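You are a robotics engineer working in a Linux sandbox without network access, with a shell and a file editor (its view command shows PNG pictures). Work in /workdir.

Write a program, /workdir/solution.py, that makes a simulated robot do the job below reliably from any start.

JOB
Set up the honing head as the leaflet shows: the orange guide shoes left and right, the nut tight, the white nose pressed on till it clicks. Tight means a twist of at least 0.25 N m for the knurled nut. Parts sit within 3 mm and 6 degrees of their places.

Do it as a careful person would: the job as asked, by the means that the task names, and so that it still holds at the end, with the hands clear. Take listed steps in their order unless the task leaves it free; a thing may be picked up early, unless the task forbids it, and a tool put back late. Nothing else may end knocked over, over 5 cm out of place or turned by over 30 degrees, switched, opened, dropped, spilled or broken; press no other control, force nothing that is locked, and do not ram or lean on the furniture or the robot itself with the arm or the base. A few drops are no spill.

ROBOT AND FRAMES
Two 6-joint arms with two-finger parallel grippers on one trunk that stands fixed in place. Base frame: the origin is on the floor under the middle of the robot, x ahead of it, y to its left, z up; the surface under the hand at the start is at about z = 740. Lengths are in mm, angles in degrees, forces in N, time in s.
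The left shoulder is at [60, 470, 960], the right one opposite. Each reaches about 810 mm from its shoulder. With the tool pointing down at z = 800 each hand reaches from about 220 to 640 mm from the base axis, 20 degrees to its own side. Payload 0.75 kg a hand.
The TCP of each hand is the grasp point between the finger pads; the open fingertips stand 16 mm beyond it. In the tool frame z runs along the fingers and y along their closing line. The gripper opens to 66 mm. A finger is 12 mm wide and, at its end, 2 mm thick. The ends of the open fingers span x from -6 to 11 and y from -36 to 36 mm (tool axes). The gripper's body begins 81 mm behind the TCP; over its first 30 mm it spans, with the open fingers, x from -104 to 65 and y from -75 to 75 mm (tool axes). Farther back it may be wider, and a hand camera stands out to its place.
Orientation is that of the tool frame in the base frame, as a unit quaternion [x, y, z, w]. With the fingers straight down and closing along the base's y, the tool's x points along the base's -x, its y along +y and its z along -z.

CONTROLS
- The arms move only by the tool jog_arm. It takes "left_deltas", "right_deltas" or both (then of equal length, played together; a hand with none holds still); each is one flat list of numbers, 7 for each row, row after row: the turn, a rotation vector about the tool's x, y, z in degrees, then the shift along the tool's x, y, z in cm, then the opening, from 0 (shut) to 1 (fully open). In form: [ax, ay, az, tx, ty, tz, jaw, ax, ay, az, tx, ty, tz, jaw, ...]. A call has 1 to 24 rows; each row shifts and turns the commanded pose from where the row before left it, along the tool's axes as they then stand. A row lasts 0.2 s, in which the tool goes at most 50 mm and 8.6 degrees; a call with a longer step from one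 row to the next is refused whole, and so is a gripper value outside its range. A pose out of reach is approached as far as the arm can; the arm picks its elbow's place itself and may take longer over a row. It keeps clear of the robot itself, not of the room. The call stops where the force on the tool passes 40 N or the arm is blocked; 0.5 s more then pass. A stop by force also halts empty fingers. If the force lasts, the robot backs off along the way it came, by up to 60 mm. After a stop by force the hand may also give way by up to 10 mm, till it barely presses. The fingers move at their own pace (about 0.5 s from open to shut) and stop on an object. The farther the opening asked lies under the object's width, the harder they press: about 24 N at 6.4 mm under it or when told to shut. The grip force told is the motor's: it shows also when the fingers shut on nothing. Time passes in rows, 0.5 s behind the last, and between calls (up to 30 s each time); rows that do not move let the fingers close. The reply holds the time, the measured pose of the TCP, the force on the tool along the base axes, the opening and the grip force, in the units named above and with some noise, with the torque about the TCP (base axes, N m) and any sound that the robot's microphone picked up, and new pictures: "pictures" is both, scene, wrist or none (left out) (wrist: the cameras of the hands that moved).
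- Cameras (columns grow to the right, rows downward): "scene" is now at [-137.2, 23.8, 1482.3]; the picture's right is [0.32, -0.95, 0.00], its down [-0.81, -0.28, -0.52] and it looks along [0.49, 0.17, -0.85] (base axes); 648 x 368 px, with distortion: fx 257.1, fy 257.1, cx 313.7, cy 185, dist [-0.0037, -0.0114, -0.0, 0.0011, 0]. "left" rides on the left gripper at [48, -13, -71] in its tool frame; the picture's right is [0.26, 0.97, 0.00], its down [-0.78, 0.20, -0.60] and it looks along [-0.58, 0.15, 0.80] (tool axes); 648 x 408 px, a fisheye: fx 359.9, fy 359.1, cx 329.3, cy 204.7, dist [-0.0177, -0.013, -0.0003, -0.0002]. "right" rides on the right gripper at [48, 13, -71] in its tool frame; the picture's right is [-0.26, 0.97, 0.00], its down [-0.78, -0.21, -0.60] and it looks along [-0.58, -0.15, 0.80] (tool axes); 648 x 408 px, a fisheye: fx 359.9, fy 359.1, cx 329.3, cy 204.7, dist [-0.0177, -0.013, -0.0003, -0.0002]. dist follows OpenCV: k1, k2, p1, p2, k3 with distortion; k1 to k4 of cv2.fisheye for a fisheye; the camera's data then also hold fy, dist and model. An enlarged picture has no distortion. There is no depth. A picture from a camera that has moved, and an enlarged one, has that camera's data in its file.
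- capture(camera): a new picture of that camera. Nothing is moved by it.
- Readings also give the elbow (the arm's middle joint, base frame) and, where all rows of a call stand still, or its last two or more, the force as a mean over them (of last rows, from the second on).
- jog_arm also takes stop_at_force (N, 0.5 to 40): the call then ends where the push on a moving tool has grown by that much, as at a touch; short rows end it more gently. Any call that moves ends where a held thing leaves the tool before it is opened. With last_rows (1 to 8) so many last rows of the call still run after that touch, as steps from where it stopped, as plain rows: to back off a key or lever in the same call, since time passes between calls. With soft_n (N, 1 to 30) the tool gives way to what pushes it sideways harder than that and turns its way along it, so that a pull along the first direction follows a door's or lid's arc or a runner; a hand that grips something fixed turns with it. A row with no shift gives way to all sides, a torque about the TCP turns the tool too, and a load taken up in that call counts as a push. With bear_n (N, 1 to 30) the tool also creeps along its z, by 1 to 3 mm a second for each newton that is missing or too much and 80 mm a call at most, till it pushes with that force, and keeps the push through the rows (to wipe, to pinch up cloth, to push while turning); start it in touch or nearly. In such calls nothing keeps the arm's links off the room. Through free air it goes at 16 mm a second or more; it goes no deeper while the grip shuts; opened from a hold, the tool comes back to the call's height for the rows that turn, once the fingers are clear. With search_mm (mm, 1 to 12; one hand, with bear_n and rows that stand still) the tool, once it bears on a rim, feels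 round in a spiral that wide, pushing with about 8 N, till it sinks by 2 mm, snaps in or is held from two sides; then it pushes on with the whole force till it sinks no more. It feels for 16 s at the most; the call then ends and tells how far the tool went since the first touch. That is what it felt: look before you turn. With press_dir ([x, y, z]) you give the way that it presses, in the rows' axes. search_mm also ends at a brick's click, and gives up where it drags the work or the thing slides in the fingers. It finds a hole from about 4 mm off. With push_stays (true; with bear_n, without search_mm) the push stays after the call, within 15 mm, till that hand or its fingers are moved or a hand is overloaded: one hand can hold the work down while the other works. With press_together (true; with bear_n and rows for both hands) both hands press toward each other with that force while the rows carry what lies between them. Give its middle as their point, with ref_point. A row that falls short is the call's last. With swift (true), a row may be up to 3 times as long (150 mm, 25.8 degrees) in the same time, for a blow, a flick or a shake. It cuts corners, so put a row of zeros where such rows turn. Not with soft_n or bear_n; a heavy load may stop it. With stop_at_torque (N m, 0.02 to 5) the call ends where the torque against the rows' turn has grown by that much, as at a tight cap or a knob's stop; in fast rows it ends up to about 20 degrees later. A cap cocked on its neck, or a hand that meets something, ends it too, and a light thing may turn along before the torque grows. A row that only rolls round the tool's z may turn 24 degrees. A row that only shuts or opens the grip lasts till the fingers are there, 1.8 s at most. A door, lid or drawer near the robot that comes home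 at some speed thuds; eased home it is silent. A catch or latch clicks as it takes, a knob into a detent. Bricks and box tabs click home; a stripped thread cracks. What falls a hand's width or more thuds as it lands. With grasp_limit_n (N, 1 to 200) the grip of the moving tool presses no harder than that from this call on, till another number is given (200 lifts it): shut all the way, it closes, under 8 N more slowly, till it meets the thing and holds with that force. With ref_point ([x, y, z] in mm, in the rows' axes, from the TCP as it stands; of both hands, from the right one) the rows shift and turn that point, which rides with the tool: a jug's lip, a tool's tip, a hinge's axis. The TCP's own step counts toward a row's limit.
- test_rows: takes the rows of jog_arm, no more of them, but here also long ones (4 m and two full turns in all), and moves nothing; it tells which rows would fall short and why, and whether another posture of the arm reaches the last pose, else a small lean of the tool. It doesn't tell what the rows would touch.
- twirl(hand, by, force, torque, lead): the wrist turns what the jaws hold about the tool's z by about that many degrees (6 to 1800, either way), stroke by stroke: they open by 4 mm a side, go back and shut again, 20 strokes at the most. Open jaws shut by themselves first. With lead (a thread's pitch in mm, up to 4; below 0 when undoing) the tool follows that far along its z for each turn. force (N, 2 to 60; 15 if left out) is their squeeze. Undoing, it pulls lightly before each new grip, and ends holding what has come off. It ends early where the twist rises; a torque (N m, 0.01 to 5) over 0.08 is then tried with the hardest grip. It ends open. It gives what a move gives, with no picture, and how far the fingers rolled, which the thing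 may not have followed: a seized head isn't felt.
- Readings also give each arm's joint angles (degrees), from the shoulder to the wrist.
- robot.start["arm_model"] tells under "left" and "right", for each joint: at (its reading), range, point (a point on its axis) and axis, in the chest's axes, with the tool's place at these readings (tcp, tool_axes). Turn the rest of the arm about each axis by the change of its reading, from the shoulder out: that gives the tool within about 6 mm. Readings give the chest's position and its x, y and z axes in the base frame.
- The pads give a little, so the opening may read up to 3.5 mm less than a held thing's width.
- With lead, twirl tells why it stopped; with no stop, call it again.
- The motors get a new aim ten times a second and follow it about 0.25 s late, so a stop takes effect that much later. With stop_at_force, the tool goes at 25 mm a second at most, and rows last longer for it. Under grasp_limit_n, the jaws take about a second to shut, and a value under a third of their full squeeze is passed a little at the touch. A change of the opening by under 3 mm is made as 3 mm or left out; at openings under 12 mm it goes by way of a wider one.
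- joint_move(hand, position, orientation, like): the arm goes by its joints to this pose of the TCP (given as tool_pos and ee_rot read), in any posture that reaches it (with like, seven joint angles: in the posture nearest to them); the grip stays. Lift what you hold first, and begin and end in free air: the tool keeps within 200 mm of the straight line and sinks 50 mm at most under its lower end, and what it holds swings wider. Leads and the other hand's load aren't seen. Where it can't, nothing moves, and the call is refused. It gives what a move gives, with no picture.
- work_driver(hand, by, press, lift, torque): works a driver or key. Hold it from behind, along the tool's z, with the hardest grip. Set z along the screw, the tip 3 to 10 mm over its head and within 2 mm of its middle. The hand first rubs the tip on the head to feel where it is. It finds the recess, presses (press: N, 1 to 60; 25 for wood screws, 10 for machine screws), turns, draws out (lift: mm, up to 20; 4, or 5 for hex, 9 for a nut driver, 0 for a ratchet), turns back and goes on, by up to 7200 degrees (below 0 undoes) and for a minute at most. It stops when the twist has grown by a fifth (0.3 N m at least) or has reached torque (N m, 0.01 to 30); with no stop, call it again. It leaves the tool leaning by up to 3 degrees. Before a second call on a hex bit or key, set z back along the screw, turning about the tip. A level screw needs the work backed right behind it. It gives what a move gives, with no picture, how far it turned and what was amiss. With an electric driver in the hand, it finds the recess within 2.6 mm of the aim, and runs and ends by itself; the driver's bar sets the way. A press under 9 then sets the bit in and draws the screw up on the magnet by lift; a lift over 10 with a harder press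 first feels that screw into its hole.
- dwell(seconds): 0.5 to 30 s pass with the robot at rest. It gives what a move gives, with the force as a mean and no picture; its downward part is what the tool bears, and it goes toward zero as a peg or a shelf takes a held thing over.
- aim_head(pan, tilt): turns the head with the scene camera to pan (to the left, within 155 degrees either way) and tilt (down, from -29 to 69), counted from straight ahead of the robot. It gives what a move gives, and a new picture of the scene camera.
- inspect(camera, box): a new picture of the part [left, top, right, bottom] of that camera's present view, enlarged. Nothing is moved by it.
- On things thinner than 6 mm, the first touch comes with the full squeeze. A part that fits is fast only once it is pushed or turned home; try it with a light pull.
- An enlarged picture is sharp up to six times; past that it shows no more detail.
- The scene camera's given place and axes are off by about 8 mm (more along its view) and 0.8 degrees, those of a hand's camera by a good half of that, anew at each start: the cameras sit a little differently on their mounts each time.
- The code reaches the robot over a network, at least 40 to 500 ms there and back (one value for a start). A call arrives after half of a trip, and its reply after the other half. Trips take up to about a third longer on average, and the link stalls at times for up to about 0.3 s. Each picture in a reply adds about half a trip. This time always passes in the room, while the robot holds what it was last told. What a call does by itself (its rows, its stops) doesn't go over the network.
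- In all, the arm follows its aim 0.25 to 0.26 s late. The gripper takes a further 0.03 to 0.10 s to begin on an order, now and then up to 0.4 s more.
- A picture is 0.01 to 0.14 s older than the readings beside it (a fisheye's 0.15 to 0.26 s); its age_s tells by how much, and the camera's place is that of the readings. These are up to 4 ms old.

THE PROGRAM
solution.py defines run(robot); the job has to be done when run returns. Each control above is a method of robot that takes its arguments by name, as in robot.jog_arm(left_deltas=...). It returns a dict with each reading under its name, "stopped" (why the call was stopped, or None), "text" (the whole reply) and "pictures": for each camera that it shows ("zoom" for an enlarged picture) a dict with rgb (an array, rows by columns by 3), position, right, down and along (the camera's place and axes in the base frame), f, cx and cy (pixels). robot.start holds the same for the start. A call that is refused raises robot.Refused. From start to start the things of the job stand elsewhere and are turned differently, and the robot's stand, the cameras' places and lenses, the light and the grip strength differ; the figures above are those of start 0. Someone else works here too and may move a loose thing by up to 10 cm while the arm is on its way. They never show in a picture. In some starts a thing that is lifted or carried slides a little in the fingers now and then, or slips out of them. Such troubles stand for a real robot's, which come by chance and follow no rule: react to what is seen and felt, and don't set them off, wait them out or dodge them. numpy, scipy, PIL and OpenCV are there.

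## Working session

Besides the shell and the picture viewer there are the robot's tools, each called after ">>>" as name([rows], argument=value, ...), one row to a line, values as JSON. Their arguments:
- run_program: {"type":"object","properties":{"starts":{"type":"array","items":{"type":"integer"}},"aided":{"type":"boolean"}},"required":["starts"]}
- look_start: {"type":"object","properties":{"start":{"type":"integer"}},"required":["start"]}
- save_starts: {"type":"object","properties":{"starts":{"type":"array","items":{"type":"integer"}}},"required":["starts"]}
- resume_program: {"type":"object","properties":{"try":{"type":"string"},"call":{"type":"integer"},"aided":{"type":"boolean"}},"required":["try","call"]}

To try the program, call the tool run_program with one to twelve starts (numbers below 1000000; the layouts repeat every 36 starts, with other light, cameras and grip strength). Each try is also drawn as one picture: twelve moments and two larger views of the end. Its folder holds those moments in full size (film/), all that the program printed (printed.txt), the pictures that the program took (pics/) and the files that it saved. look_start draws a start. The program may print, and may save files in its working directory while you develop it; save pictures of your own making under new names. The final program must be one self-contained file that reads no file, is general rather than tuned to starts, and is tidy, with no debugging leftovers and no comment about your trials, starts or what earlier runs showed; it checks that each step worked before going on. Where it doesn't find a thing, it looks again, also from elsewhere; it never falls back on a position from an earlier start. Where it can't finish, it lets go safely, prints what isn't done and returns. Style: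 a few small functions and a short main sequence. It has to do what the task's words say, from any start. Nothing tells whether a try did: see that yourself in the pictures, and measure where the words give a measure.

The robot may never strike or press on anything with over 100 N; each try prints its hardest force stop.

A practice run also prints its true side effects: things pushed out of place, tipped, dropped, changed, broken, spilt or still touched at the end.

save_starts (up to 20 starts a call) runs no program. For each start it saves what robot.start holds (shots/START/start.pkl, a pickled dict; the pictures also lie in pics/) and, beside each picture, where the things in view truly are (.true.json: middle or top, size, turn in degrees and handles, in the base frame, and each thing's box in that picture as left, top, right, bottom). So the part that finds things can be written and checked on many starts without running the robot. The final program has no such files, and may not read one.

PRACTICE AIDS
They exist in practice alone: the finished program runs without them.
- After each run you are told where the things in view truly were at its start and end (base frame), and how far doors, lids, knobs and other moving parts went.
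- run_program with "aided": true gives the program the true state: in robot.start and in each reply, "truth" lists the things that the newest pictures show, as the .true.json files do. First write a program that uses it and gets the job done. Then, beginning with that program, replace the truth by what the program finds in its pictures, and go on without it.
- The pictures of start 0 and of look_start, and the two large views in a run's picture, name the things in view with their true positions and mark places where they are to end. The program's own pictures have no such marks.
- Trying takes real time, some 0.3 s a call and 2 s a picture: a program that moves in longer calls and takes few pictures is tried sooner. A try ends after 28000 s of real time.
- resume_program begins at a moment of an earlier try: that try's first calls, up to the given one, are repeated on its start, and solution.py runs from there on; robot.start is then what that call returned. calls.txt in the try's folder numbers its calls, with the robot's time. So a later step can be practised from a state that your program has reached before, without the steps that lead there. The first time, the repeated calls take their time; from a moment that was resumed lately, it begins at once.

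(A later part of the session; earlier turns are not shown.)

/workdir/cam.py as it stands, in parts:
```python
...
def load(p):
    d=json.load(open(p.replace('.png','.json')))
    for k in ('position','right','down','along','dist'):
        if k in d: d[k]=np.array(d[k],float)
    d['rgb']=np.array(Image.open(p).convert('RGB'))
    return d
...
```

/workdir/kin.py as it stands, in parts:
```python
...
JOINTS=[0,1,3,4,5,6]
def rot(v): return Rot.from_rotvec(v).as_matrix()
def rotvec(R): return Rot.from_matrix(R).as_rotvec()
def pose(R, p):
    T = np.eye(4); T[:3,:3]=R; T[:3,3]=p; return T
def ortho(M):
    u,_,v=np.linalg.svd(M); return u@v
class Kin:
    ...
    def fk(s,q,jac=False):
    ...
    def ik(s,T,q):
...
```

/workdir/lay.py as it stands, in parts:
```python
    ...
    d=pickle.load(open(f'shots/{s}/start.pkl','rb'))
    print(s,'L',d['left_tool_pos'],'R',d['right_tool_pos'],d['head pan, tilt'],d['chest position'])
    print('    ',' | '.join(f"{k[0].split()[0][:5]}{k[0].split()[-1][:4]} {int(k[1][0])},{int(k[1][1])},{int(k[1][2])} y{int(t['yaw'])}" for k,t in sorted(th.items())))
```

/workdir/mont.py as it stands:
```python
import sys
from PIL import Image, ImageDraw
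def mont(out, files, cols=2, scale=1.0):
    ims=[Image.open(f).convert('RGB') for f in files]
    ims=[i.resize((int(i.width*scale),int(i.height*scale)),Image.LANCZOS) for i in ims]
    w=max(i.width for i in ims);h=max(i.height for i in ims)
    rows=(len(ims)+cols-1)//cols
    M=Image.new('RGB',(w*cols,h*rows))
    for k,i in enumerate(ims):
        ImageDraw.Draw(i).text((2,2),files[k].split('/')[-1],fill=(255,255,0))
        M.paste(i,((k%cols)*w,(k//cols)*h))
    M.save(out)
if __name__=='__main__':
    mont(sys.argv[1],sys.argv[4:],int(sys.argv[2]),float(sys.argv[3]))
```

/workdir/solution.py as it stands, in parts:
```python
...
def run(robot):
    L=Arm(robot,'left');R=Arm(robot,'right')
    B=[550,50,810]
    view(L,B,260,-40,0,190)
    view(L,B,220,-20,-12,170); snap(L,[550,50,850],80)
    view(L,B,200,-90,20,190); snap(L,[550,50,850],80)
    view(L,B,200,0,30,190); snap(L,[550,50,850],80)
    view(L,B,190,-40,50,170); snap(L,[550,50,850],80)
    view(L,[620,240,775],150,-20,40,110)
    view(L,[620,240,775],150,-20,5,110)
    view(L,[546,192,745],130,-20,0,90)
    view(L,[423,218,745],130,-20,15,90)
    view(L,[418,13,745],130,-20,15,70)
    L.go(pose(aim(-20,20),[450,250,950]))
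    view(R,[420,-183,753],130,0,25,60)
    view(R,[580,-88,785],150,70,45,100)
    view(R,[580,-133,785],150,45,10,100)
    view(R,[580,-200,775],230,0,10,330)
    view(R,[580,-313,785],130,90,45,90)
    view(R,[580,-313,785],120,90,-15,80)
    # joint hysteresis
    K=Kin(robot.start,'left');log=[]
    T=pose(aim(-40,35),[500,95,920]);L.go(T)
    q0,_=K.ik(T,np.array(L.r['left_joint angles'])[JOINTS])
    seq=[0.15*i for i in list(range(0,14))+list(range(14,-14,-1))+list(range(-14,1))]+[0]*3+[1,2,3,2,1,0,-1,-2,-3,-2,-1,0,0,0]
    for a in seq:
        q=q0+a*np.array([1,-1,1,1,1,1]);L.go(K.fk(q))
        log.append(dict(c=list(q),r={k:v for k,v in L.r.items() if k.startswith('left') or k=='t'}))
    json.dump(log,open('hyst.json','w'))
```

```bash
cd /workdir; cat > base.py <<'E'
def aim(az, tilt, roll=0):
    a,t=np.radians([az,tilt])
    z=np.array([np.sin(t)*np.cos(a),np.sin(t)*np.sin(a),-np.cos(t)])
    y=np.array([-np.sin(a),np.cos(a),0])
    return np.c_[np.cross(y,z),y,z]@rot([0,0,np.radians(roll)])
CAM={'left':pose(ortho(np.array([[0.26,0.97,0],[-0.78,0.20,-0.60],[-0.58,0.15,0.80]]).T),[48,-13,-71]),
     'right':pose(ortho(np.array([[-0.26,0.97,0],[-0.78,-0.21,-0.60],[-0.58,-0.15,0.80]]).T),[48,13,-71])}
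class Arm:
    def __init__(s, robot, side):
        s.robot=robot; s.side=side; s.jaw=1.0; s.K=Kin(robot.start,side)
        s.note(robot.start); s.cmd=s.T.copy(); s.qc=s.K.ik(s.T,s.q)[0]
    def note(s,r):
        s.r=r; s.q=np.array(r[s.side+'_joint angles'])[JOINTS]
        s.T=pose(Rot.from_quat(r[s.side+'_ee_rot']).as_matrix(), r[s.side+'_tool_pos'])
    def rows(s,T,step=40,turn=7,jaw=None):
        A=s.cmd; dv=rotvec(A[:3,:3].T@T[:3,:3]); dp=T[:3,3]-A[:3,3]
        n=int(max(1,np.ceil(np.linalg.norm(dp)/step),np.ceil(np.degrees(np.linalg.norm(dv))/turn)))
        q=s.qc
        for i in range(1,n+1):
            q,e=s.K.ik(pose(A[:3,:3]@rot(dv*i/n),A[:3,3]+dp*i/n),q)
            if e>0.1 or q[2]<22 or q[4]<8: raise ValueError(f'unreachable {i}/{n} {np.round(q)} {e}')
        s.qn=q
        return [[*np.degrees(dv/n),*((A[:3,:3]@rot(dv*i/n)).T@dp/n/10),s.jaw] for i in range(n)]
    def go(s,T,step=40,turn=7,hold=0,**kw):
        rows=s.rows(T,step,turn)+[[0]*6+[s.jaw]]*hold
        s.cmd=T.copy();s.qc=s.qn
        for i in range(0,len(rows),24):
            r=s.robot.jog_arm(**{s.side+'_deltas':[float(x) for row in rows[i:i+24] for x in row]},**kw)
            s.note(r)
            if r['stopped']:
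                print('STOP',r['stopped']);s.cmd=s.T.copy();s.qc=s.K.ik(s.T,s.q)[0];break
        return r
    def show(s,tag=''):
        r=s.r;d=s.side
        print(tag,d,'t',r['t'],np.round(s.T[:3,3]),'err',np.round(s.T[:3,3]-s.cmd[:3,3],1),np.round(np.degrees(rotvec(s.T[:3,:3]@s.cmd[:3,:3].T)),1),'q',s.q,'F',r[d+'_wrist_force'],'w',r[d+'_grip_width'])
E
cat > e2.py <<'E'
import json
def view(A,target,dist,az,tilt,size,roll=0,up=0.25):
    R=aim(az,tilt,roll);C=CAM[A.side]
    d=np.array([0,-up,1.]);d/=np.linalg.norm(d)
    p=np.array(target)-R@(C[:3,3]+C[:3,:3]@d*dist)
    try: A.go(pose(R,p),hold=2)
    except ValueError as e: print('skip',target,az,tilt,e);return
    A.show('view')
    for t,s in size: snap(A,t or target,s)
def snap(A,target,size):
    C=A.T@CAM[A.side];v=C[:3,:3].T@(np.array(target)-C[:3,3]);th=np.arctan2(np.hypot(*v[:2]),v[2])
    u=np.array([329,205])+360*th*v[:2]/np.hypot(*v[:2]);h=360*size/2/np.linalg.norm(v)
    b=[max(0,u[0]-h),max(0,u[1]-h),min(648,u[0]+h),min(408,u[1]+h)]
    A.robot.inspect(camera=A.side,box=[int(x) for x in b])
def run(robot):
    L=Arm(robot,'left');R=Arm(robot,'right')
    B=[550,50,810];S=[(0,170),([550,50,850],75)]
    view(L,B,230,-40,10,S,up=0.3)
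    view(L,[550,50,850],150,-40,8,S[1:],up=0.4)
    view(L,B,200,-85,25,S,up=.1)
    view(L,B,200,0,30,S,up=.1)
    view(L,B,190,-40,42,S,up=0)
    L.go(pose(aim(-20,20),[480,220,900]))
    view(L,[620,240,775],150,-20,38,[(0,110)],up=0)
    view(L,[620,240,775],150,-20,8,[(0,110)],up=0.3)
    view(L,[546,192,745],130,-20,0,[(0,90)])
    view(L,[423,218,745],130,-20,15,[(0,90)])
    view(L,[418,13,745],130,-20,15,[(0,70)])
    L.go(pose(aim(-20,20),[450,250,950]))
    view(R,[420,-183,753],130,0,25,[(0,60)])
    R.go(pose(aim(20,20),[480,-200,900]))
    view(R,[580,-88,785],170,70,35,[(0,100)])
    view(R,[580,-133,785],160,45,10,[(0,100)])
    view(R,[580,-200,775],230,0,10,[(0,330)])
    view(R,[580,-313,785],140,90,40,[(0,90)])
    view(R,[580,-313,785],140,90,-10,[(0,80)])
    view(R,[580,-313,785],140,150,15,[(0,80)])
    log=[]
    T=pose(aim(-40,35),[500,95,920]);L.go(T)
    q0=L.qc
    seq=[0.15*i for i in list(range(0,14))+list(range(14,-14,-1))+list(range(-14,1))]+[0]*3+[1,2,3,2,1,0,-1,-2,-3,-2,-1,0,0,0]
    for a in seq:
        q=q0+a*np.array([1,-1,1,1,1,1]);L.go(L.K.fk(q))
        log.append(dict(c=list(q),r={k:v for k,v in L.r.items() if k.startswith('left') or k=='t'}))
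    json.dump(log,open('hyst.json','w'))
E
cat kin.py base.py e2.py > solution.py
cat > dry.py <<'E'
import pickle,sys,runpy,numpy as np
st=pickle.load(open('shots/3/start.pkl','rb'))
g=runpy.run_path('solution.py')
class Fake:
    start=st
    def __getattr__(s,n): return lambda **k: st
A=g['Arm']
def note(s,r):
    s.r=r
    if hasattr(s,'cmd'): s.T=s.cmd.copy();s.q=np.round(s.qc)
    else: old(s,r)
old=A.note;A.note=note
g['run'](Fake())
E
python3 dry.py | cut -c1-150
```

```text
view left t 0.0 [505.  79. 948.] err [0. 0. 0.] [0. 0. 0.] q [41. 47. 39. -0. 84.  1.] F [-0.2, -0.9, -0.3] w 66.0
skip [550, 50, 850] -40 8 unreachable 1/2 [41. 63.  9. -0. 98.  1.] 10.716019464450135
view left t 0.0 [529. 138. 879.] err [0. 0. 0.] [0. 0. 0.] q [ 28.  40.  68.  24.  60. -67.] F [-0.2, -0.9, -0.3] w 66.0
view left t 0.0 [455.  37. 871.] err [0. 0. 0.] [0. 0. 0.] q [ 56.  41.  69. -30.  56.  70.] F [-0.2, -0.9, -0.3] w 66.0
skip [550, 50, 810] -40 42 unreachable 6/6 [ 43.  30. 105. -37.   4.  39.] 0.00044871791443443654
skip [620, 240, 775] -20 38 unreachable 4/4 [ 25.  35. 103. -35.   5.  39.] 0.00014660834747086063
view left t 0.0 [609. 244. 844.] err [0. 0. 0.] [0. 0. 0.] q [23. 52. 50. -0. 71.  3.] F [-0.2, -0.9, -0.3] w 66.0
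view left t 0.0 [546. 192. 794.] err [0. 0. 0.] [0. 0. 0.] q [30. 53. 56.  0. 71. 10.] F [-0.2, -0.9, -0.3] w 66.0
view left t 0.0 [411. 223. 792.] err [0. 0. 0.] [0. 0. 0.] q [ 37.  25. 113.  -9.  28.  25.] F [-0.2, -0.9, -0.3] w 66.0
view left t 0.0 [406.  18. 792.] err [0. 0. 0.] [0. 0. 0.] q [ 56.  47.  70. -11.  51.  42.] F [-0.2, -0.9, -0.3] w 66.0
view right t 0.0 [ 399. -183.  797.] err [0. 0. 0.] [0. 0. 0.] q [ 48.  26. 113. -39.  30.  81.] F [-0.7, 0.2, -0.1] w 66.0
view right t 0.0 [ 556. -145.  846.] err [0. 0. 0.] [0. 0. 0.] q [ 25.  40.  77.  37.  42. -68.] F [-0.7, 0.2, -0.1] w 66.0
view right t 0.0 [ 561. -149.  858.] err [0. 0. 0.] [0. 0. 0.] q [ 32.  49.  51.   2.  70. -14.] F [-0.7, 0.2, -0.1] w 66.0
view right t 0.0 [ 518. -191.  908.] err [0. 0. 0.] [0. 0. 0.] q [33. 34. 70. -6. 68. 35.] F [-0.7, 0.2, -0.1] w 66.0
view right t 0.0 [ 579. -354.  827.] err [0. 0. 0.] [0. 0. 0.] q [  -1.   46.   73.   43.   69. -111.] F [-0.7, 0.2, -0.1] w 66.0
view right t 0.0 [ 579. -307.  843.] err [0. 0. 0.] [0. 0. 0.] q [ 21.  49.  55. -10.  80. -67.] F [-0.7, 0.2, -0.1] w 66.0
view right t 0.0 [ 596. -323.  840.] err [0. 0. 0.] [0. 0. 0.] q [  12.   63.   30.   10.   99. -138.] F [-0.7, 0.2, -0.1] w 66.0
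```

```bash
cd /workdir; sed -i 's/150,-40,8,S\[1:\],up=0.4/150,-40,15,S[1:],up=0.3/; s/190,-40,42,S,up=0/170,-40,33,S,up=0/; s/150,-20,38,/150,-20,30,/' e2.py; cat kin.py base.py e2.py > solution.py; python3 dry.py | cut -c1-120 | head -7
```

```text
view left t 0.0 [505.  79. 948.] err [0. 0. 0.] [0. 0. 0.] q [41. 47. 39. -0. 84.  1.] F [-0.2, -0.9, -0.3] w 66.0
view left t 0.0 [535.  63. 917.] err [0. 0. 0.] [0. 0. 0.] q [41. 53. 35. -0. 78.  1.] F [-0.2, -0.9, -0.3] w 66.0
view left t 0.0 [529. 138. 879.] err [0. 0. 0.] [0. 0. 0.] q [ 28.  40.  68.  24.  60. -67.] F [-0.2, -0.9, -0.3] w 66.0
view left t 0.0 [455.  37. 871.] err [0. 0. 0.] [0. 0. 0.] q [ 56.  41.  69. -30.  56.  70.] F [-0.2, -0.9, -0.3] w 66.0
view left t 0.0 [482.  90. 837.] err [0. 0. 0.] [0. 0. 0.] q [42. 33. 92. -4. 22.  5.] F [-0.2, -0.9, -0.3] w 66.0
view left t 0.0 [562. 251. 798.] err [0. 0. 0.] [0. 0. 0.] q [24. 36. 96. -7. 19. 10.] F [-0.2, -0.9, -0.3] w 66.0
view left t 0.0 [609. 244. 844.] err [0. 0. 0.] [0. 0. 0.] q [23. 52. 50. -0. 71.  3.] F [-0.2, -0.9, -0.3] w 66.0
```

>>> run_program(starts=[3])

```text
start 3: the program ran to its end; ended at 108 s after 116 calls; force stops 0; side effects: none; picture: runs/006_start3/film.png
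truly, at the start (base frame, mm): lower keeper ring middle [546.0, 192.0, 745.0], turned -122.0 degrees; honing stone middle [580.0, -88.0, 774.0], turned 180.0 degrees; honing stone middle [580.0, -133.0, 774.0], turned 180.0 degrees; honing stone middle [580.0, -178.0, 774.0], turned 180.0 degrees; honing stone middle [580.0, -223.0, 774.0], turned 180.0 degrees; guide shoe middle [580.0, -268.0, 774.0], turned 180.0 degrees; guide shoe middle [580.0, -313.0, 774.0], turned 180.0 degrees; return spring middle [620.0, 262.0, 767.0], turned -90.0 degrees; feed cone middle [620.0, 218.0, 775.0], turned -90.0 degrees; upper keeper ring middle [423.0, 218.0, 745.0], turned -77.0 degrees; knurled nut middle [418.0, 13.0, 746.0], turned -89.0 degrees; pilot nose middle [420.0, -183.0, 753.0], turned -93.0 degrees
truly, at the end (base frame, mm): lower keeper ring middle [546.0, 192.0, 745.0], turned -122.0 degrees; honing stone middle [580.0, -88.0, 774.0], turned 180.0 degrees; honing stone middle [580.0, -133.0, 774.0], turned 180.0 degrees; honing stone middle [580.0, -178.0, 774.0], turned 180.0 degrees; honing stone middle [580.0, -223.0, 774.0], turned 180.0 degrees; guide shoe middle [580.0, -268.0, 774.0], turned 180.0 degrees; guide shoe middle [580.0, -313.0, 774.0], turned 180.0 degrees; return spring middle [620.0, 262.0, 767.0], turned -90.0 degrees; feed cone middle [620.0, 218.0, 775.0], turned -90.0 degrees; upper keeper ring middle [423.0, 218.0, 745.0], turned -77.0 degrees; knurled nut middle [418.0, 13.0, 746.0], turned -89.0 degrees; pilot nose middle [420.0, -183.0, 753.0], turned -93.0 degrees; leaflet middle [763.0, -141.0, 873.0], turned -82.0 degrees
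view left t 2.2 [504.  80. 946.] err [-1.3  0.9 -1.7] [-0.1  0.4  0.3] q [41.4 46.2 40.4  0.  83.7  1.6] F [-10.7, 9.6, -2.9] w 66.0
view left t 3.8 [533.  61. 917.] err [-2.1 -1.3 -0.4] [0.1 0.5 0.1] q [40.9 53.  33.7  0.  78.8  1. ] F [-12.8, 11.4, -2.1] w 66.0
view left t 6.3 [530. 136. 870.] err [ 0.6 -2.3 -9.3] [ 0.1  0.9 -0.1] q [ 28.3  41.5  66.8  24.2  60.5 -66.5] F [11.5, -7.0, -2.9] w 66.0
view left t 10.1 [456.  40. 872.] err [1.5 3.2 0.9] [0.2 0.1 0.1] q [ 55.4  40.9  69.2 -29.8  56.   69.2] F [-6.1, 9.0, 1.1] w 66.0
view left t 12.5 [480.  88. 830.] err [-2.2 -2.  -7.6] [0.4 1.1 0. ] q [42.7 34.3 91.3 -2.9 22.5  5.1] F [6.6, -7.2, -4.3] w 66.0
view left t 15.9 [559. 247. 796.] err [-2.9 -3.2 -1.8] [-0.4  0.6 -0. ] q [24.7 35.7 95.8 -5.7 19.2  9.7] F [-7.4, 2.7, 4.0] w 66.0
view left t 17.8 [605. 241. 843.] err [-4.5 -3.1 -0.7] [-0.3  0.6 -0.1] q [22.8 51.2 50.4  0.2 71.   2.6] F [-13.2, 5.8, -0.3] w 66.0
view left t 19.5 [547. 191. 799.] err [ 1.7 -1.1  4.9] [-0.6 -0.5 -0.3] q [29.7 52.7 56.   0.3 70.6  9.3] F [1.5, -1.1, 3.0] w 66.0
view left t 21.4 [413. 222. 790.] err [ 2.6 -0.5 -2.2] [0.2 0.6 0. ] q [ 36.9  25.4 112.4  -8.4  28.8  23.8] F [6.6, -5.1, -3.7] w 66.0
view left t 23.7 [405.  19. 794.] err [-0.8  1.7  1.8] [ 0.3 -0.  -0.2] q [ 55.7  46.5  70.6 -11.3  51.5  41.7] F [-5.7, 8.9, 1.6] w 66.0
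view right t 28.5 [ 401. -179.  801.] err [2.2 4.2 3.9] [ 0.5 -0.2  0.2] q [ 48.4  25.9 111.9 -38.4  30.1  79.8] F [0.6, 0.3, 2.3] w 66.0
view right t 32.6 [ 552. -142.  847.] err [-3.1  2.8  0.8] [ 0.1  0.6 -0.1] q [ 25.8  40.3  77.3  36.8  42.4 -67.3] F [-8.8, -3.4, 2.1] w 66.0
view right t 34.9 [ 561. -150.  859.] err [ 0.6 -1.5  0.3] [0.2 0.1 0. ] q [ 31.7  49.3  51.4   2.7  69.8 -14. ] F [-12.2, -7.3, 0.8] w 66.0
view right t 37.4 [ 518. -190.  897.] err [  0.2   0.7 -10.1] [-0.2  1.1  0.2] q [33.3 35.2 69.5 -5.4 68.1 34.7] F [10.3, 5.5, -1.6] w 66.0
view right t 41.3 [ 578. -350.  826.] err [-1.9  3.3 -1.3] [ 0.5  0.7 -0.2] q [  -1.1   46.2   73.3   44.    69.1 -110.2] F [-10.3, 1.4, 2.1] w 66.0
view right t 44.0 [ 578. -305.  844.] err [-1.5  1.8  0.7] [0.6 0.3 0.1] q [ 20.8  48.5  55.7  -8.9  79.6 -67.5] F [-11.9, -5.3, 0.7] w 66.0
view right t 47.1 [ 595. -316.  839.] err [-1.3  6.9 -1. ] [ 0.5  0.2 -0.1] q [  12.2   62.9   29.4   10.8   98.9 -137.1] F [-14.7, -3.2, 0.6] w 66.0
```

```bash
cd /workdir; ls runs/006_start3 runs/006_start3/pics | grep -v json | tr '\n' ' '; F=($(ls runs/006_start3/pics/*zoom.png)); python3 mont.py v/a.png 3 0.8 ${F[@]:0:9};  python3 mont.py v/b.png 4 0.65 ${F[@]:9:12}
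```

```text
runs/006_start3: calls.txt film film.png pics printed.txt solution.py  runs/006_start3/pics: 000_left.png 000_right.png 000_scene.png 002_zoom.png 003_zoom.png 005_zoom.png 008_zoom.png 009_zoom.png 011_zoom.png 012_zoom.png 015_zoom.png 016_zoom.png 019_zoom.png 022_zoom.png 024_zoom.png 026_zoom.png 029_zoom.png 032_zoom.png 036_zoom.png 038_zoom.png 041_zoom.png 043_zoom.png 046_zoom.png 048_zoom.png 
```

View /workdir/v/a.png

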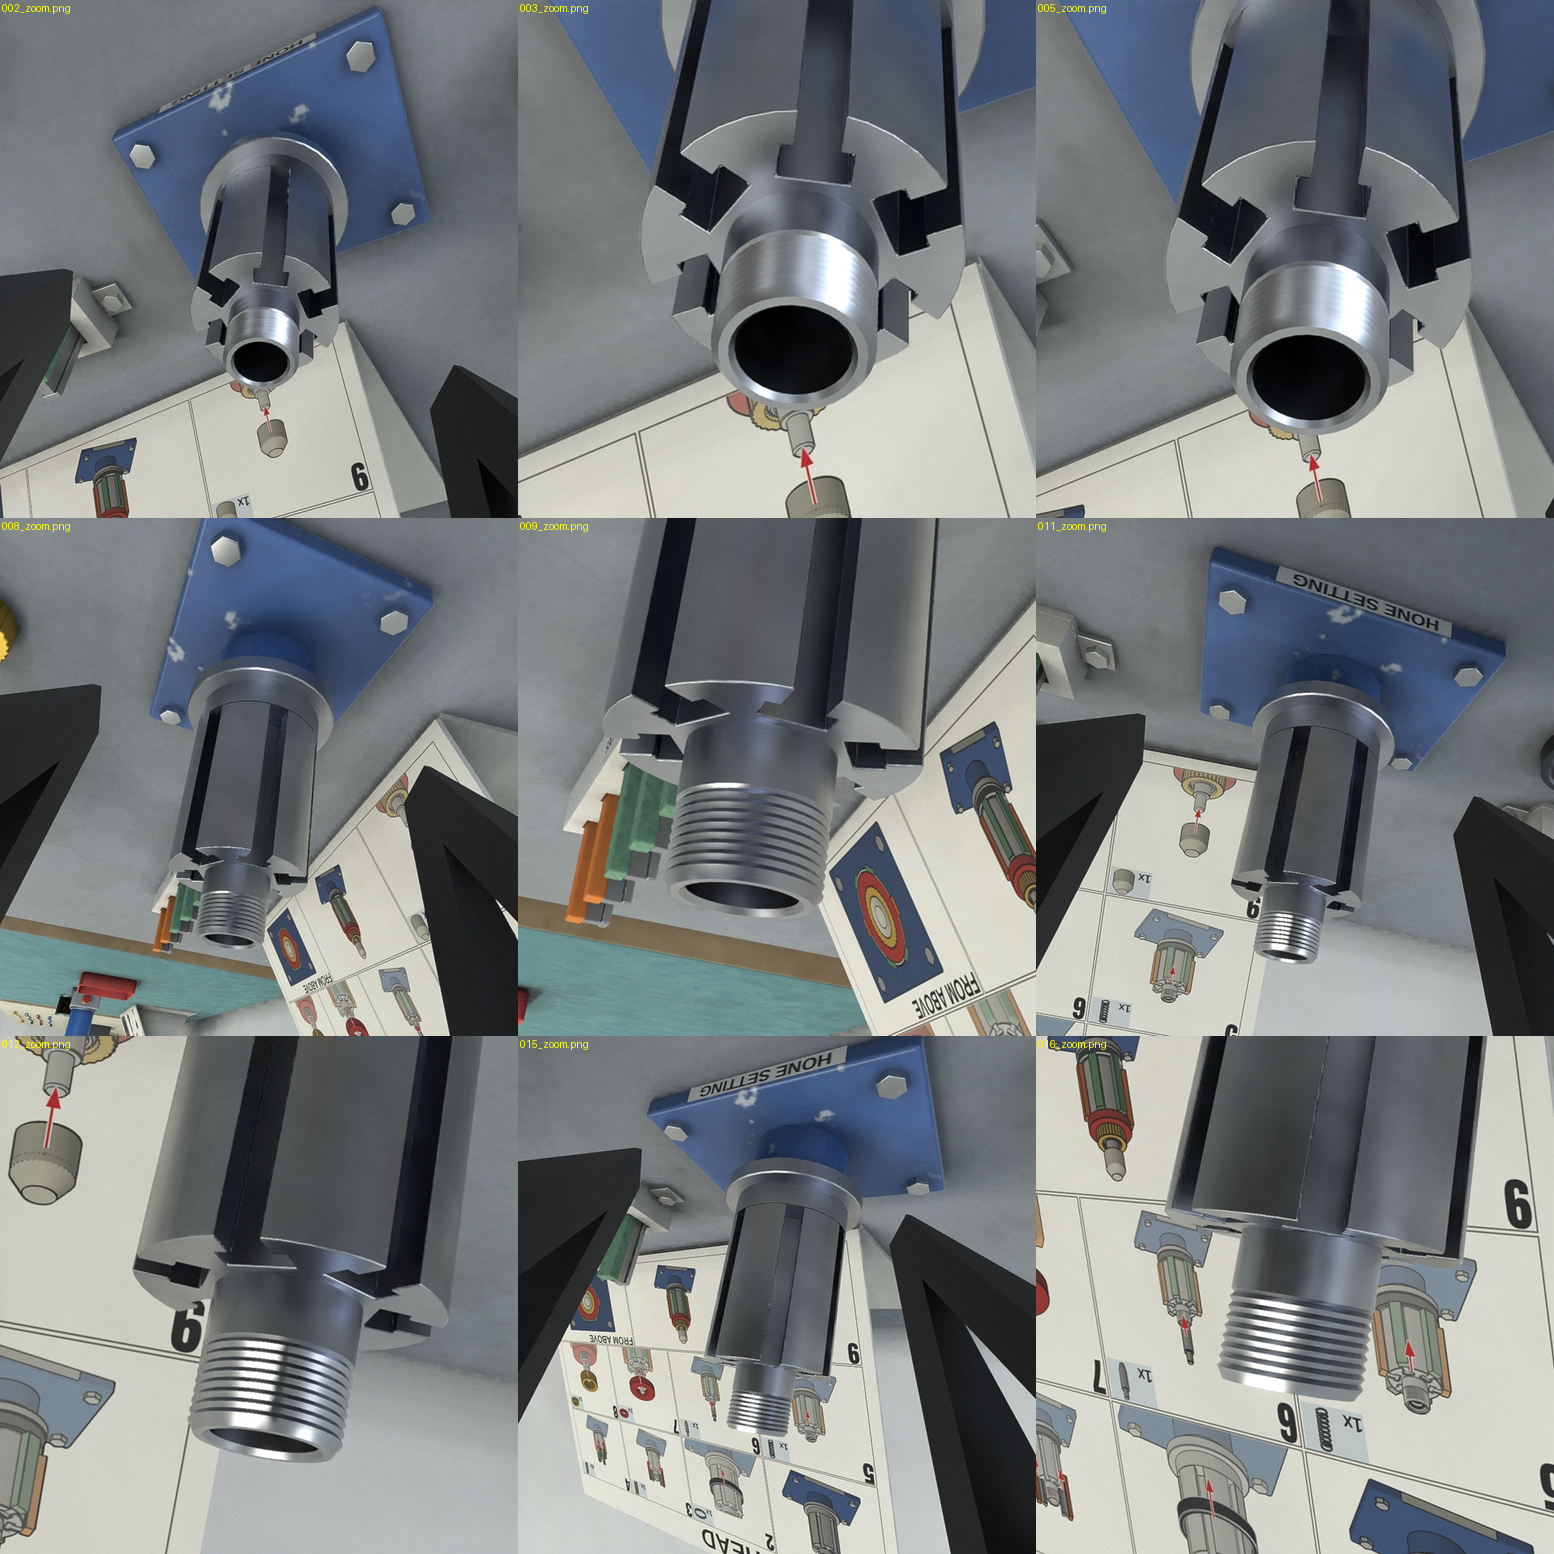

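View /workdir/v/b.png

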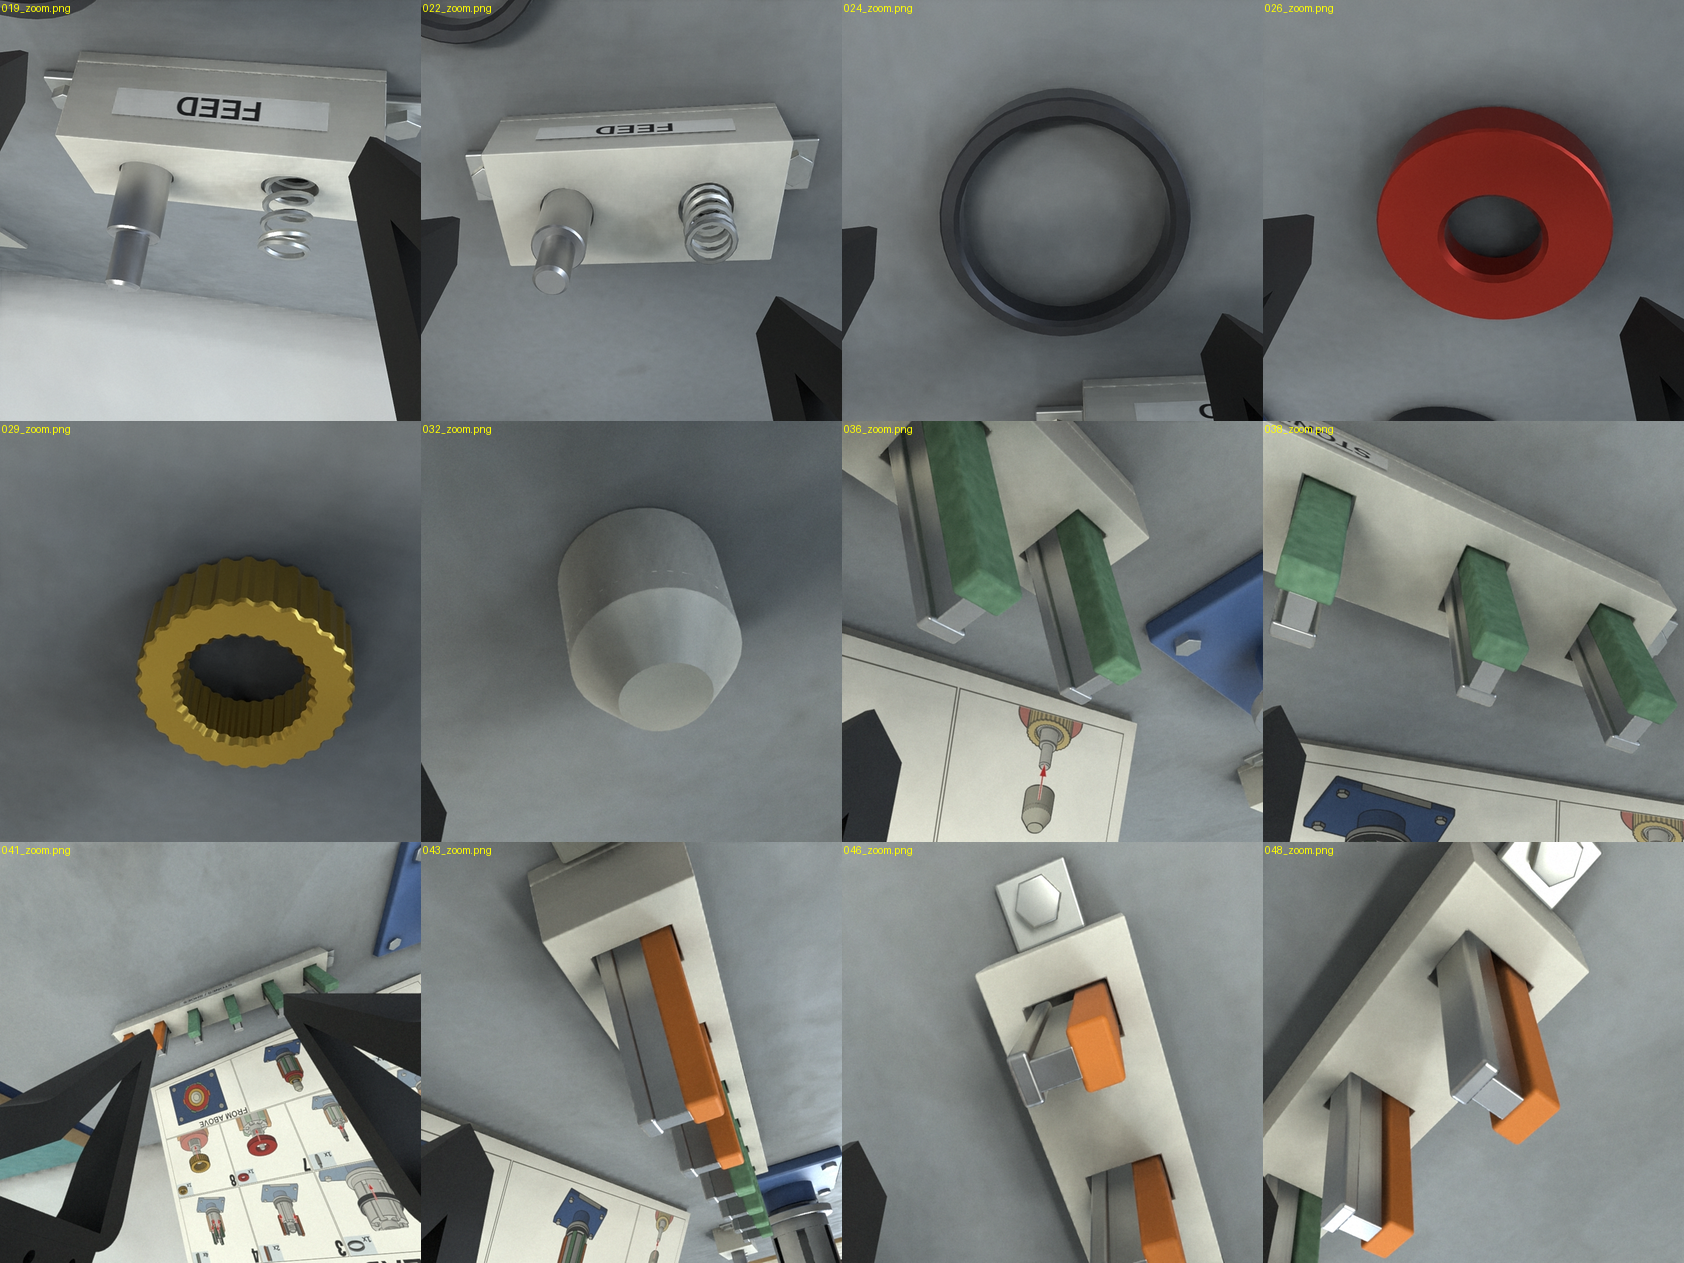

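```bash
cd /workdir; rm hyst.json; python3 -c "import matplotlib; print(matplotlib.__version__)"; cat > h1.py <<'E'
from kin import *
import json,pickle,sys
from scipy.optimize import least_squares
import matplotlib; matplotlib.use('Agg'); import matplotlib.pyplot as plt
K=Kin(pickle.load(open('shots/3/start.pkl','rb')),'left')
log=json.load(open(sys.argv[1]))
def est(r):
    q0=np.array(r['left_joint angles'])[JOINTS];p=np.array(r['left_tool_pos']);R=Rot.from_quat(r['left_ee_rot']).as_matrix()
    F,J=K.fk(q0,True)
    A=np.r_[np.eye(6)/0.03,J[:3]/0.1,J[3:]/0.0006];b=np.r_[np.zeros(6),(p-F[:3,3])/0.1,rotvec(R@F[:3,:3].T)/0.0006]
    return q0+np.linalg.lstsq(A,b,rcond=None)[0]
C=np.array([l['c'] for l in log]);Q=np.array([est(l['r']) for l in log])
f,a=plt.subplots(3,2,figsize=(14,9))
for j in range(6):
    x=a.flat[j];x.plot(C[:,j]-C[0,j],'.-');x.plot(Q[:,j]-C[0,j],'.-');x.plot(Q[:,j]-C[:,j],'.-');x.grid()
plt.tight_layout();plt.savefig('v/a.png',dpi=90)
E
python3 h1.py runs/006_start3/hyst.json
```

```text
Traceback (most recent call last):
  File "<string>", line 1, in <module>
    import matplotlib; print(matplotlib.__version__)
    ^^^^^^^^^^^^^^^^^
ModuleNotFoundError: No module named 'matplotlib'
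Traceback (most recent call last):
  File "/workdir/h1.py", line 4, in <module>
    import matplotlib; matplotlib.use('Agg'); import matplotlib.pyplot as plt
    ^^^^^^^^^^^^^^^^^
ModuleNotFoundError: No module named 'matplotlib'
```

```bash
cd /workdir; cat > plot.py <<'E'
import numpy as np,cv2
def plot(out,panels,cols=2,W=700,H=300):
    rows=(len(panels)+cols-1)//cols;im=np.full((rows*H,cols*W,3),255,np.uint8)
    for k,ys in enumerate(panels):
        ox,oy=k%cols*W,k//cols*H;lo=min(np.min(y) for y in ys);hi=max(np.max(y) for y in ys)+1e-9
        Y=lambda v:int(oy+H-10-(v-lo)/(hi-lo)*(H-20))
        st=10**np.floor(np.log10((hi-lo)/2.5));st*= 2 if (hi-lo)/st>14 else 1
        for g in np.arange(np.ceil(lo/st)*st,hi,st):
            cv2.line(im,(ox+40,Y(g)),(ox+W-5,Y(g)),(220,220,220));cv2.putText(im,f'{g:.3g}' if abs(g)>1e-9 else '0',(ox,Y(g)+4),0,0.35,(0,0,0))
        for y,c in zip(ys,[(200,0,0),(0,0,220),(0,150,0),(0,0,0),(200,0,200),(0,160,160)]):
            P=[(int(ox+40+i/max(1,len(y)-1)*(W-50)),Y(v)) for i,v in enumerate(y)]
            cv2.polylines(im,[np.array(P)],False,c,1,cv2.LINE_AA)
            for p in P: cv2.circle(im,p,2,c,-1)
    cv2.imwrite(out,im)
E
sed -i '/matplotlib/d; /^f,a=/,$d' h1.py; cat >> h1.py <<'E'
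from plot import plot
plot('v/a.png',[[np.clip(C[:,j]-C[0,j],-9,9),Q[:,j]-C[0,j],Q[:,j]-C[:,j]] for j in range(6)])
E
python3 h1.py runs/006_start3/hyst.json
```

```text
(no output)
```

View /workdir/v/a.png

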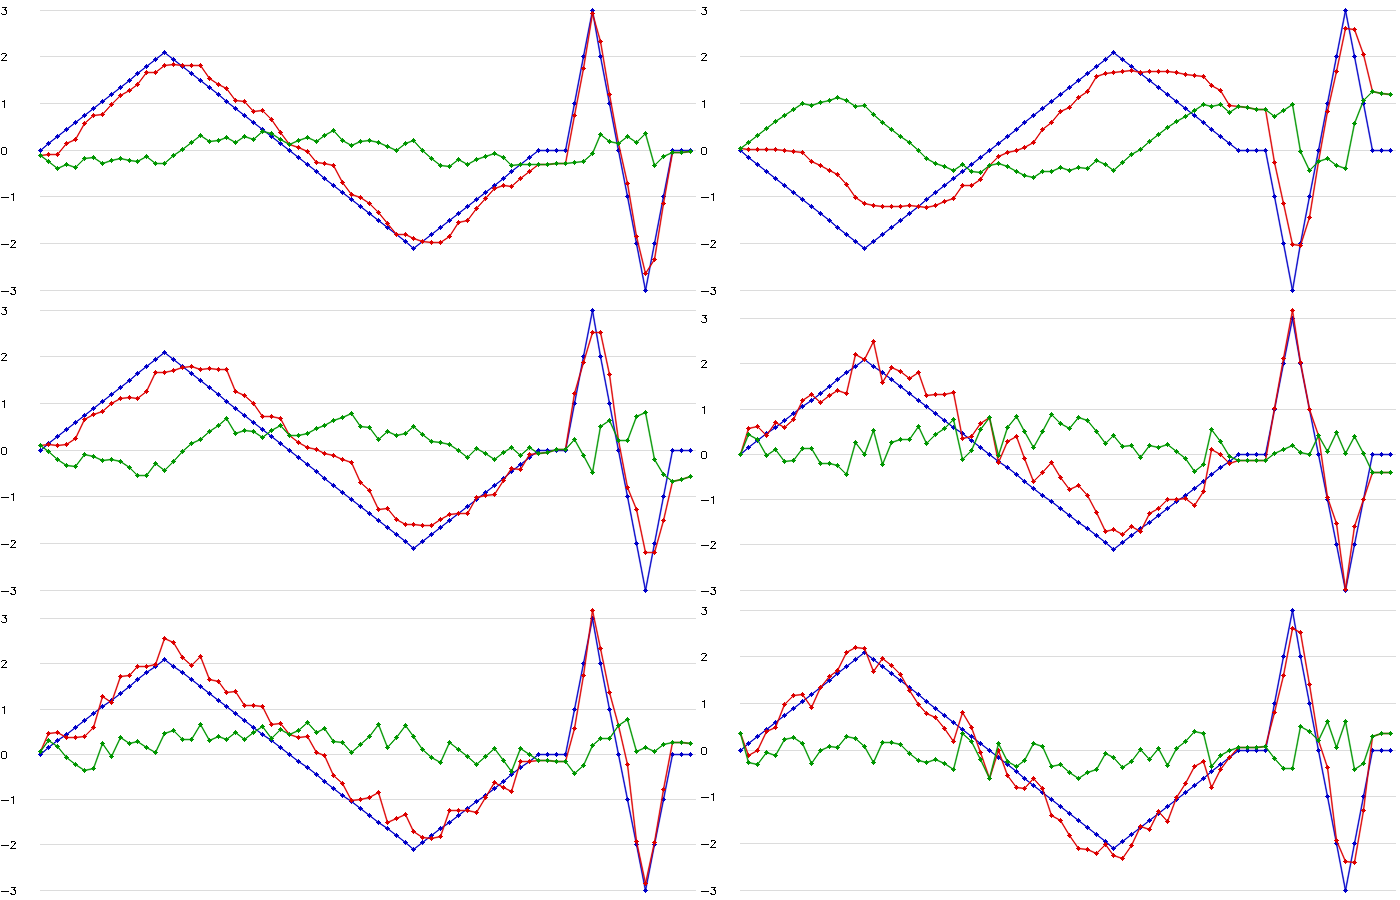

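```bash
cd /workdir; cat > e3.py <<'E'
import json
def run(robot):
    L=Arm(robot,'left');log=[]
    T=pose(aim(-40,30),[550,50,930]);L.go(T)
    q=L.qc.copy()
    def step(d,n=1,hold=0):
        nonlocal q
        q=q+d;T=L.K.fk(q);L.go(T,step=np.linalg.norm(T[:3,3]-L.cmd[:3,3])/n*1.001+1e-9,hold=hold)
        log.append(dict(c=list(q),r={k:v for k,v in L.r.items() if k.startswith('left') or k=='t'}))
    a=np.array([1,-1,1,1,1,1.])
    for i in range(40): step(a*0.03)
    for i in range(20): step(a*0.003)
    for i in range(15): step(a*0.15,n=10)
    for j in (0,4):
        for i in range(20): step(-np.eye(6)[j]*0.1)
    for i in range(20): step(-a*0.1,hold=4)
    for i in range(20): step(a*0.03*(-1)**i)
    json.dump(log,open('hyst.json','w'))
E
cat kin.py base.py e3.py > solution.py
```

```text
(no output)
```

>>> run_program(starts=[3])

```text
start 3: the program ran to its end; ended at 167 s after 156 calls; force stops 0; side effects: none; picture: runs/007_start3/film.png
truly, at the start (base frame, mm): lower keeper ring middle [546.0, 192.0, 745.0], turned -122.0 degrees; honing stone middle [580.0, -88.0, 774.0], turned 180.0 degrees; honing stone middle [580.0, -133.0, 774.0], turned 180.0 degrees; honing stone middle [580.0, -178.0, 774.0], turned 180.0 degrees; honing stone middle [580.0, -223.0, 774.0], turned 180.0 degrees; guide shoe middle [580.0, -268.0, 774.0], turned 180.0 degrees; guide shoe middle [580.0, -313.0, 774.0], turned 180.0 degrees; return spring middle [620.0, 262.0, 767.0], turned -90.0 degrees; feed cone middle [620.0, 218.0, 775.0], turned -90.0 degrees; upper keeper ring middle [423.0, 218.0, 745.0], turned -77.0 degrees; knurled nut middle [418.0, 13.0, 746.0], turned -89.0 degrees; pilot nose middle [420.0, -183.0, 753.0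], turned -93.0 degrees
truly, at the end (base frame, mm): lower keeper ring middle [546.0, 192.0, 745.0], turned -122.0 degrees; honing stone middle [580.0, -88.0, 774.0], turned 180.0 degrees; honing stone middle [580.0, -133.0, 774.0], turned 180.0 degrees; honing stone middle [580.0, -178.0, 774.0], turned 180.0 degrees; honing stone middle [580.0, -223.0, 774.0], turned 180.0 degrees; guide shoe middle [580.0, -268.0, 774.0], turned 180.0 degrees; guide shoe middle [580.0, -313.0, 774.0], turned 180.0 degrees; return spring middle [620.0, 262.0, 767.0], turned -90.0 degrees; feed cone middle [620.0, 218.0, 775.0], turned -90.0 degrees; upper keeper ring middle [423.0, 218.0, 745.0], turned -77.0 degrees; knurled nut middle [418.0, 13.0, 746.0], turned -89.0 degrees; pilot nose middle [420.0, -183.0, 753.0], turned -93.0 degrees; leaflet middle [763.0, -141.0, 873.0], turned -82.0 degrees
```

```bash
cd /workdir; sleep 5; sed -i 's/W=700/W=900/' plot.py; python3 h1.py runs/007_start3/hyst.json
```

```text
(no output)
```

View /workdir/v/a.png

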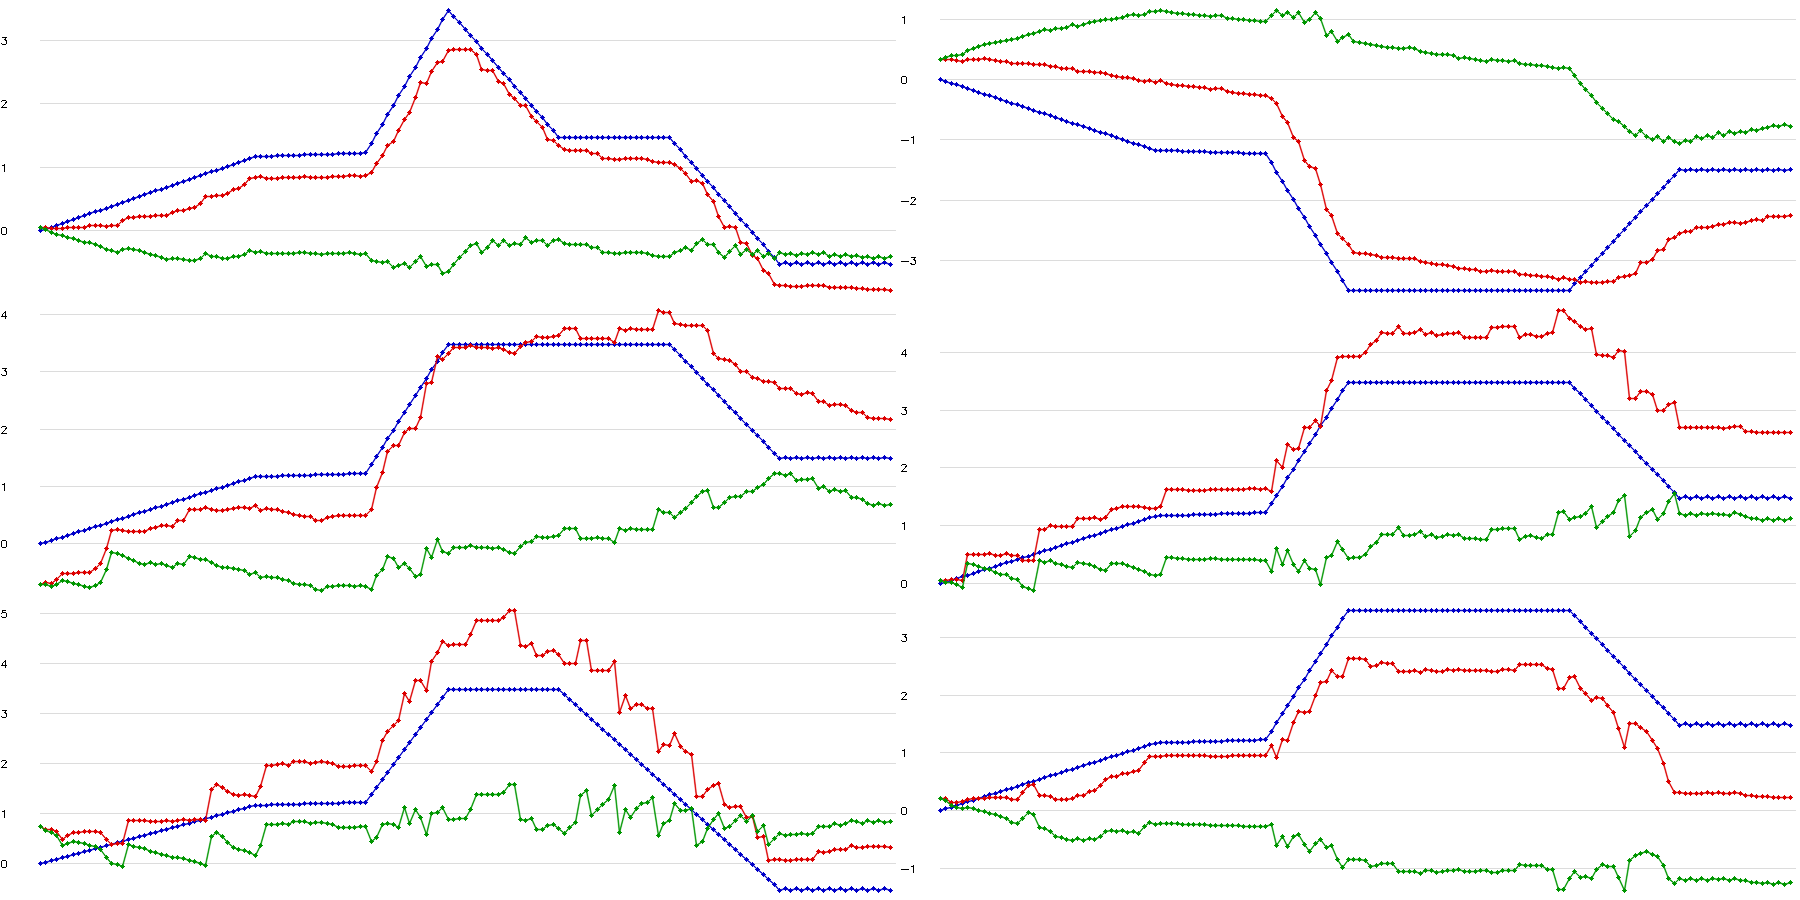

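```bash
cd /workdir; cat >> h1.py <<'E'
P=np.array([l['r']['left_tool_pos'] for l in log]);TC=[K.fk(c) for c in C]
E=P-np.array([t[:3,3] for t in TC]);O=np.array([np.degrees(rotvec(Rot.from_quat(l['r']['left_ee_rot']).as_matrix()@t[:3,:3].T)) for l,t in zip(log,TC)])
B=rot([0,0,np.radians(-40)])
F=np.array([l['r']['left_wrist_force'] for l in log])@B;M=np.array([l['r']['left_moment'] for l in log])@B
plot('v/a.png',[list((E@B).T),list((O@B).T),list(F.T),list(M.T)],H=350)
E
python3 h1.py runs/007_start3/hyst.json
```

```text
(no output)
```

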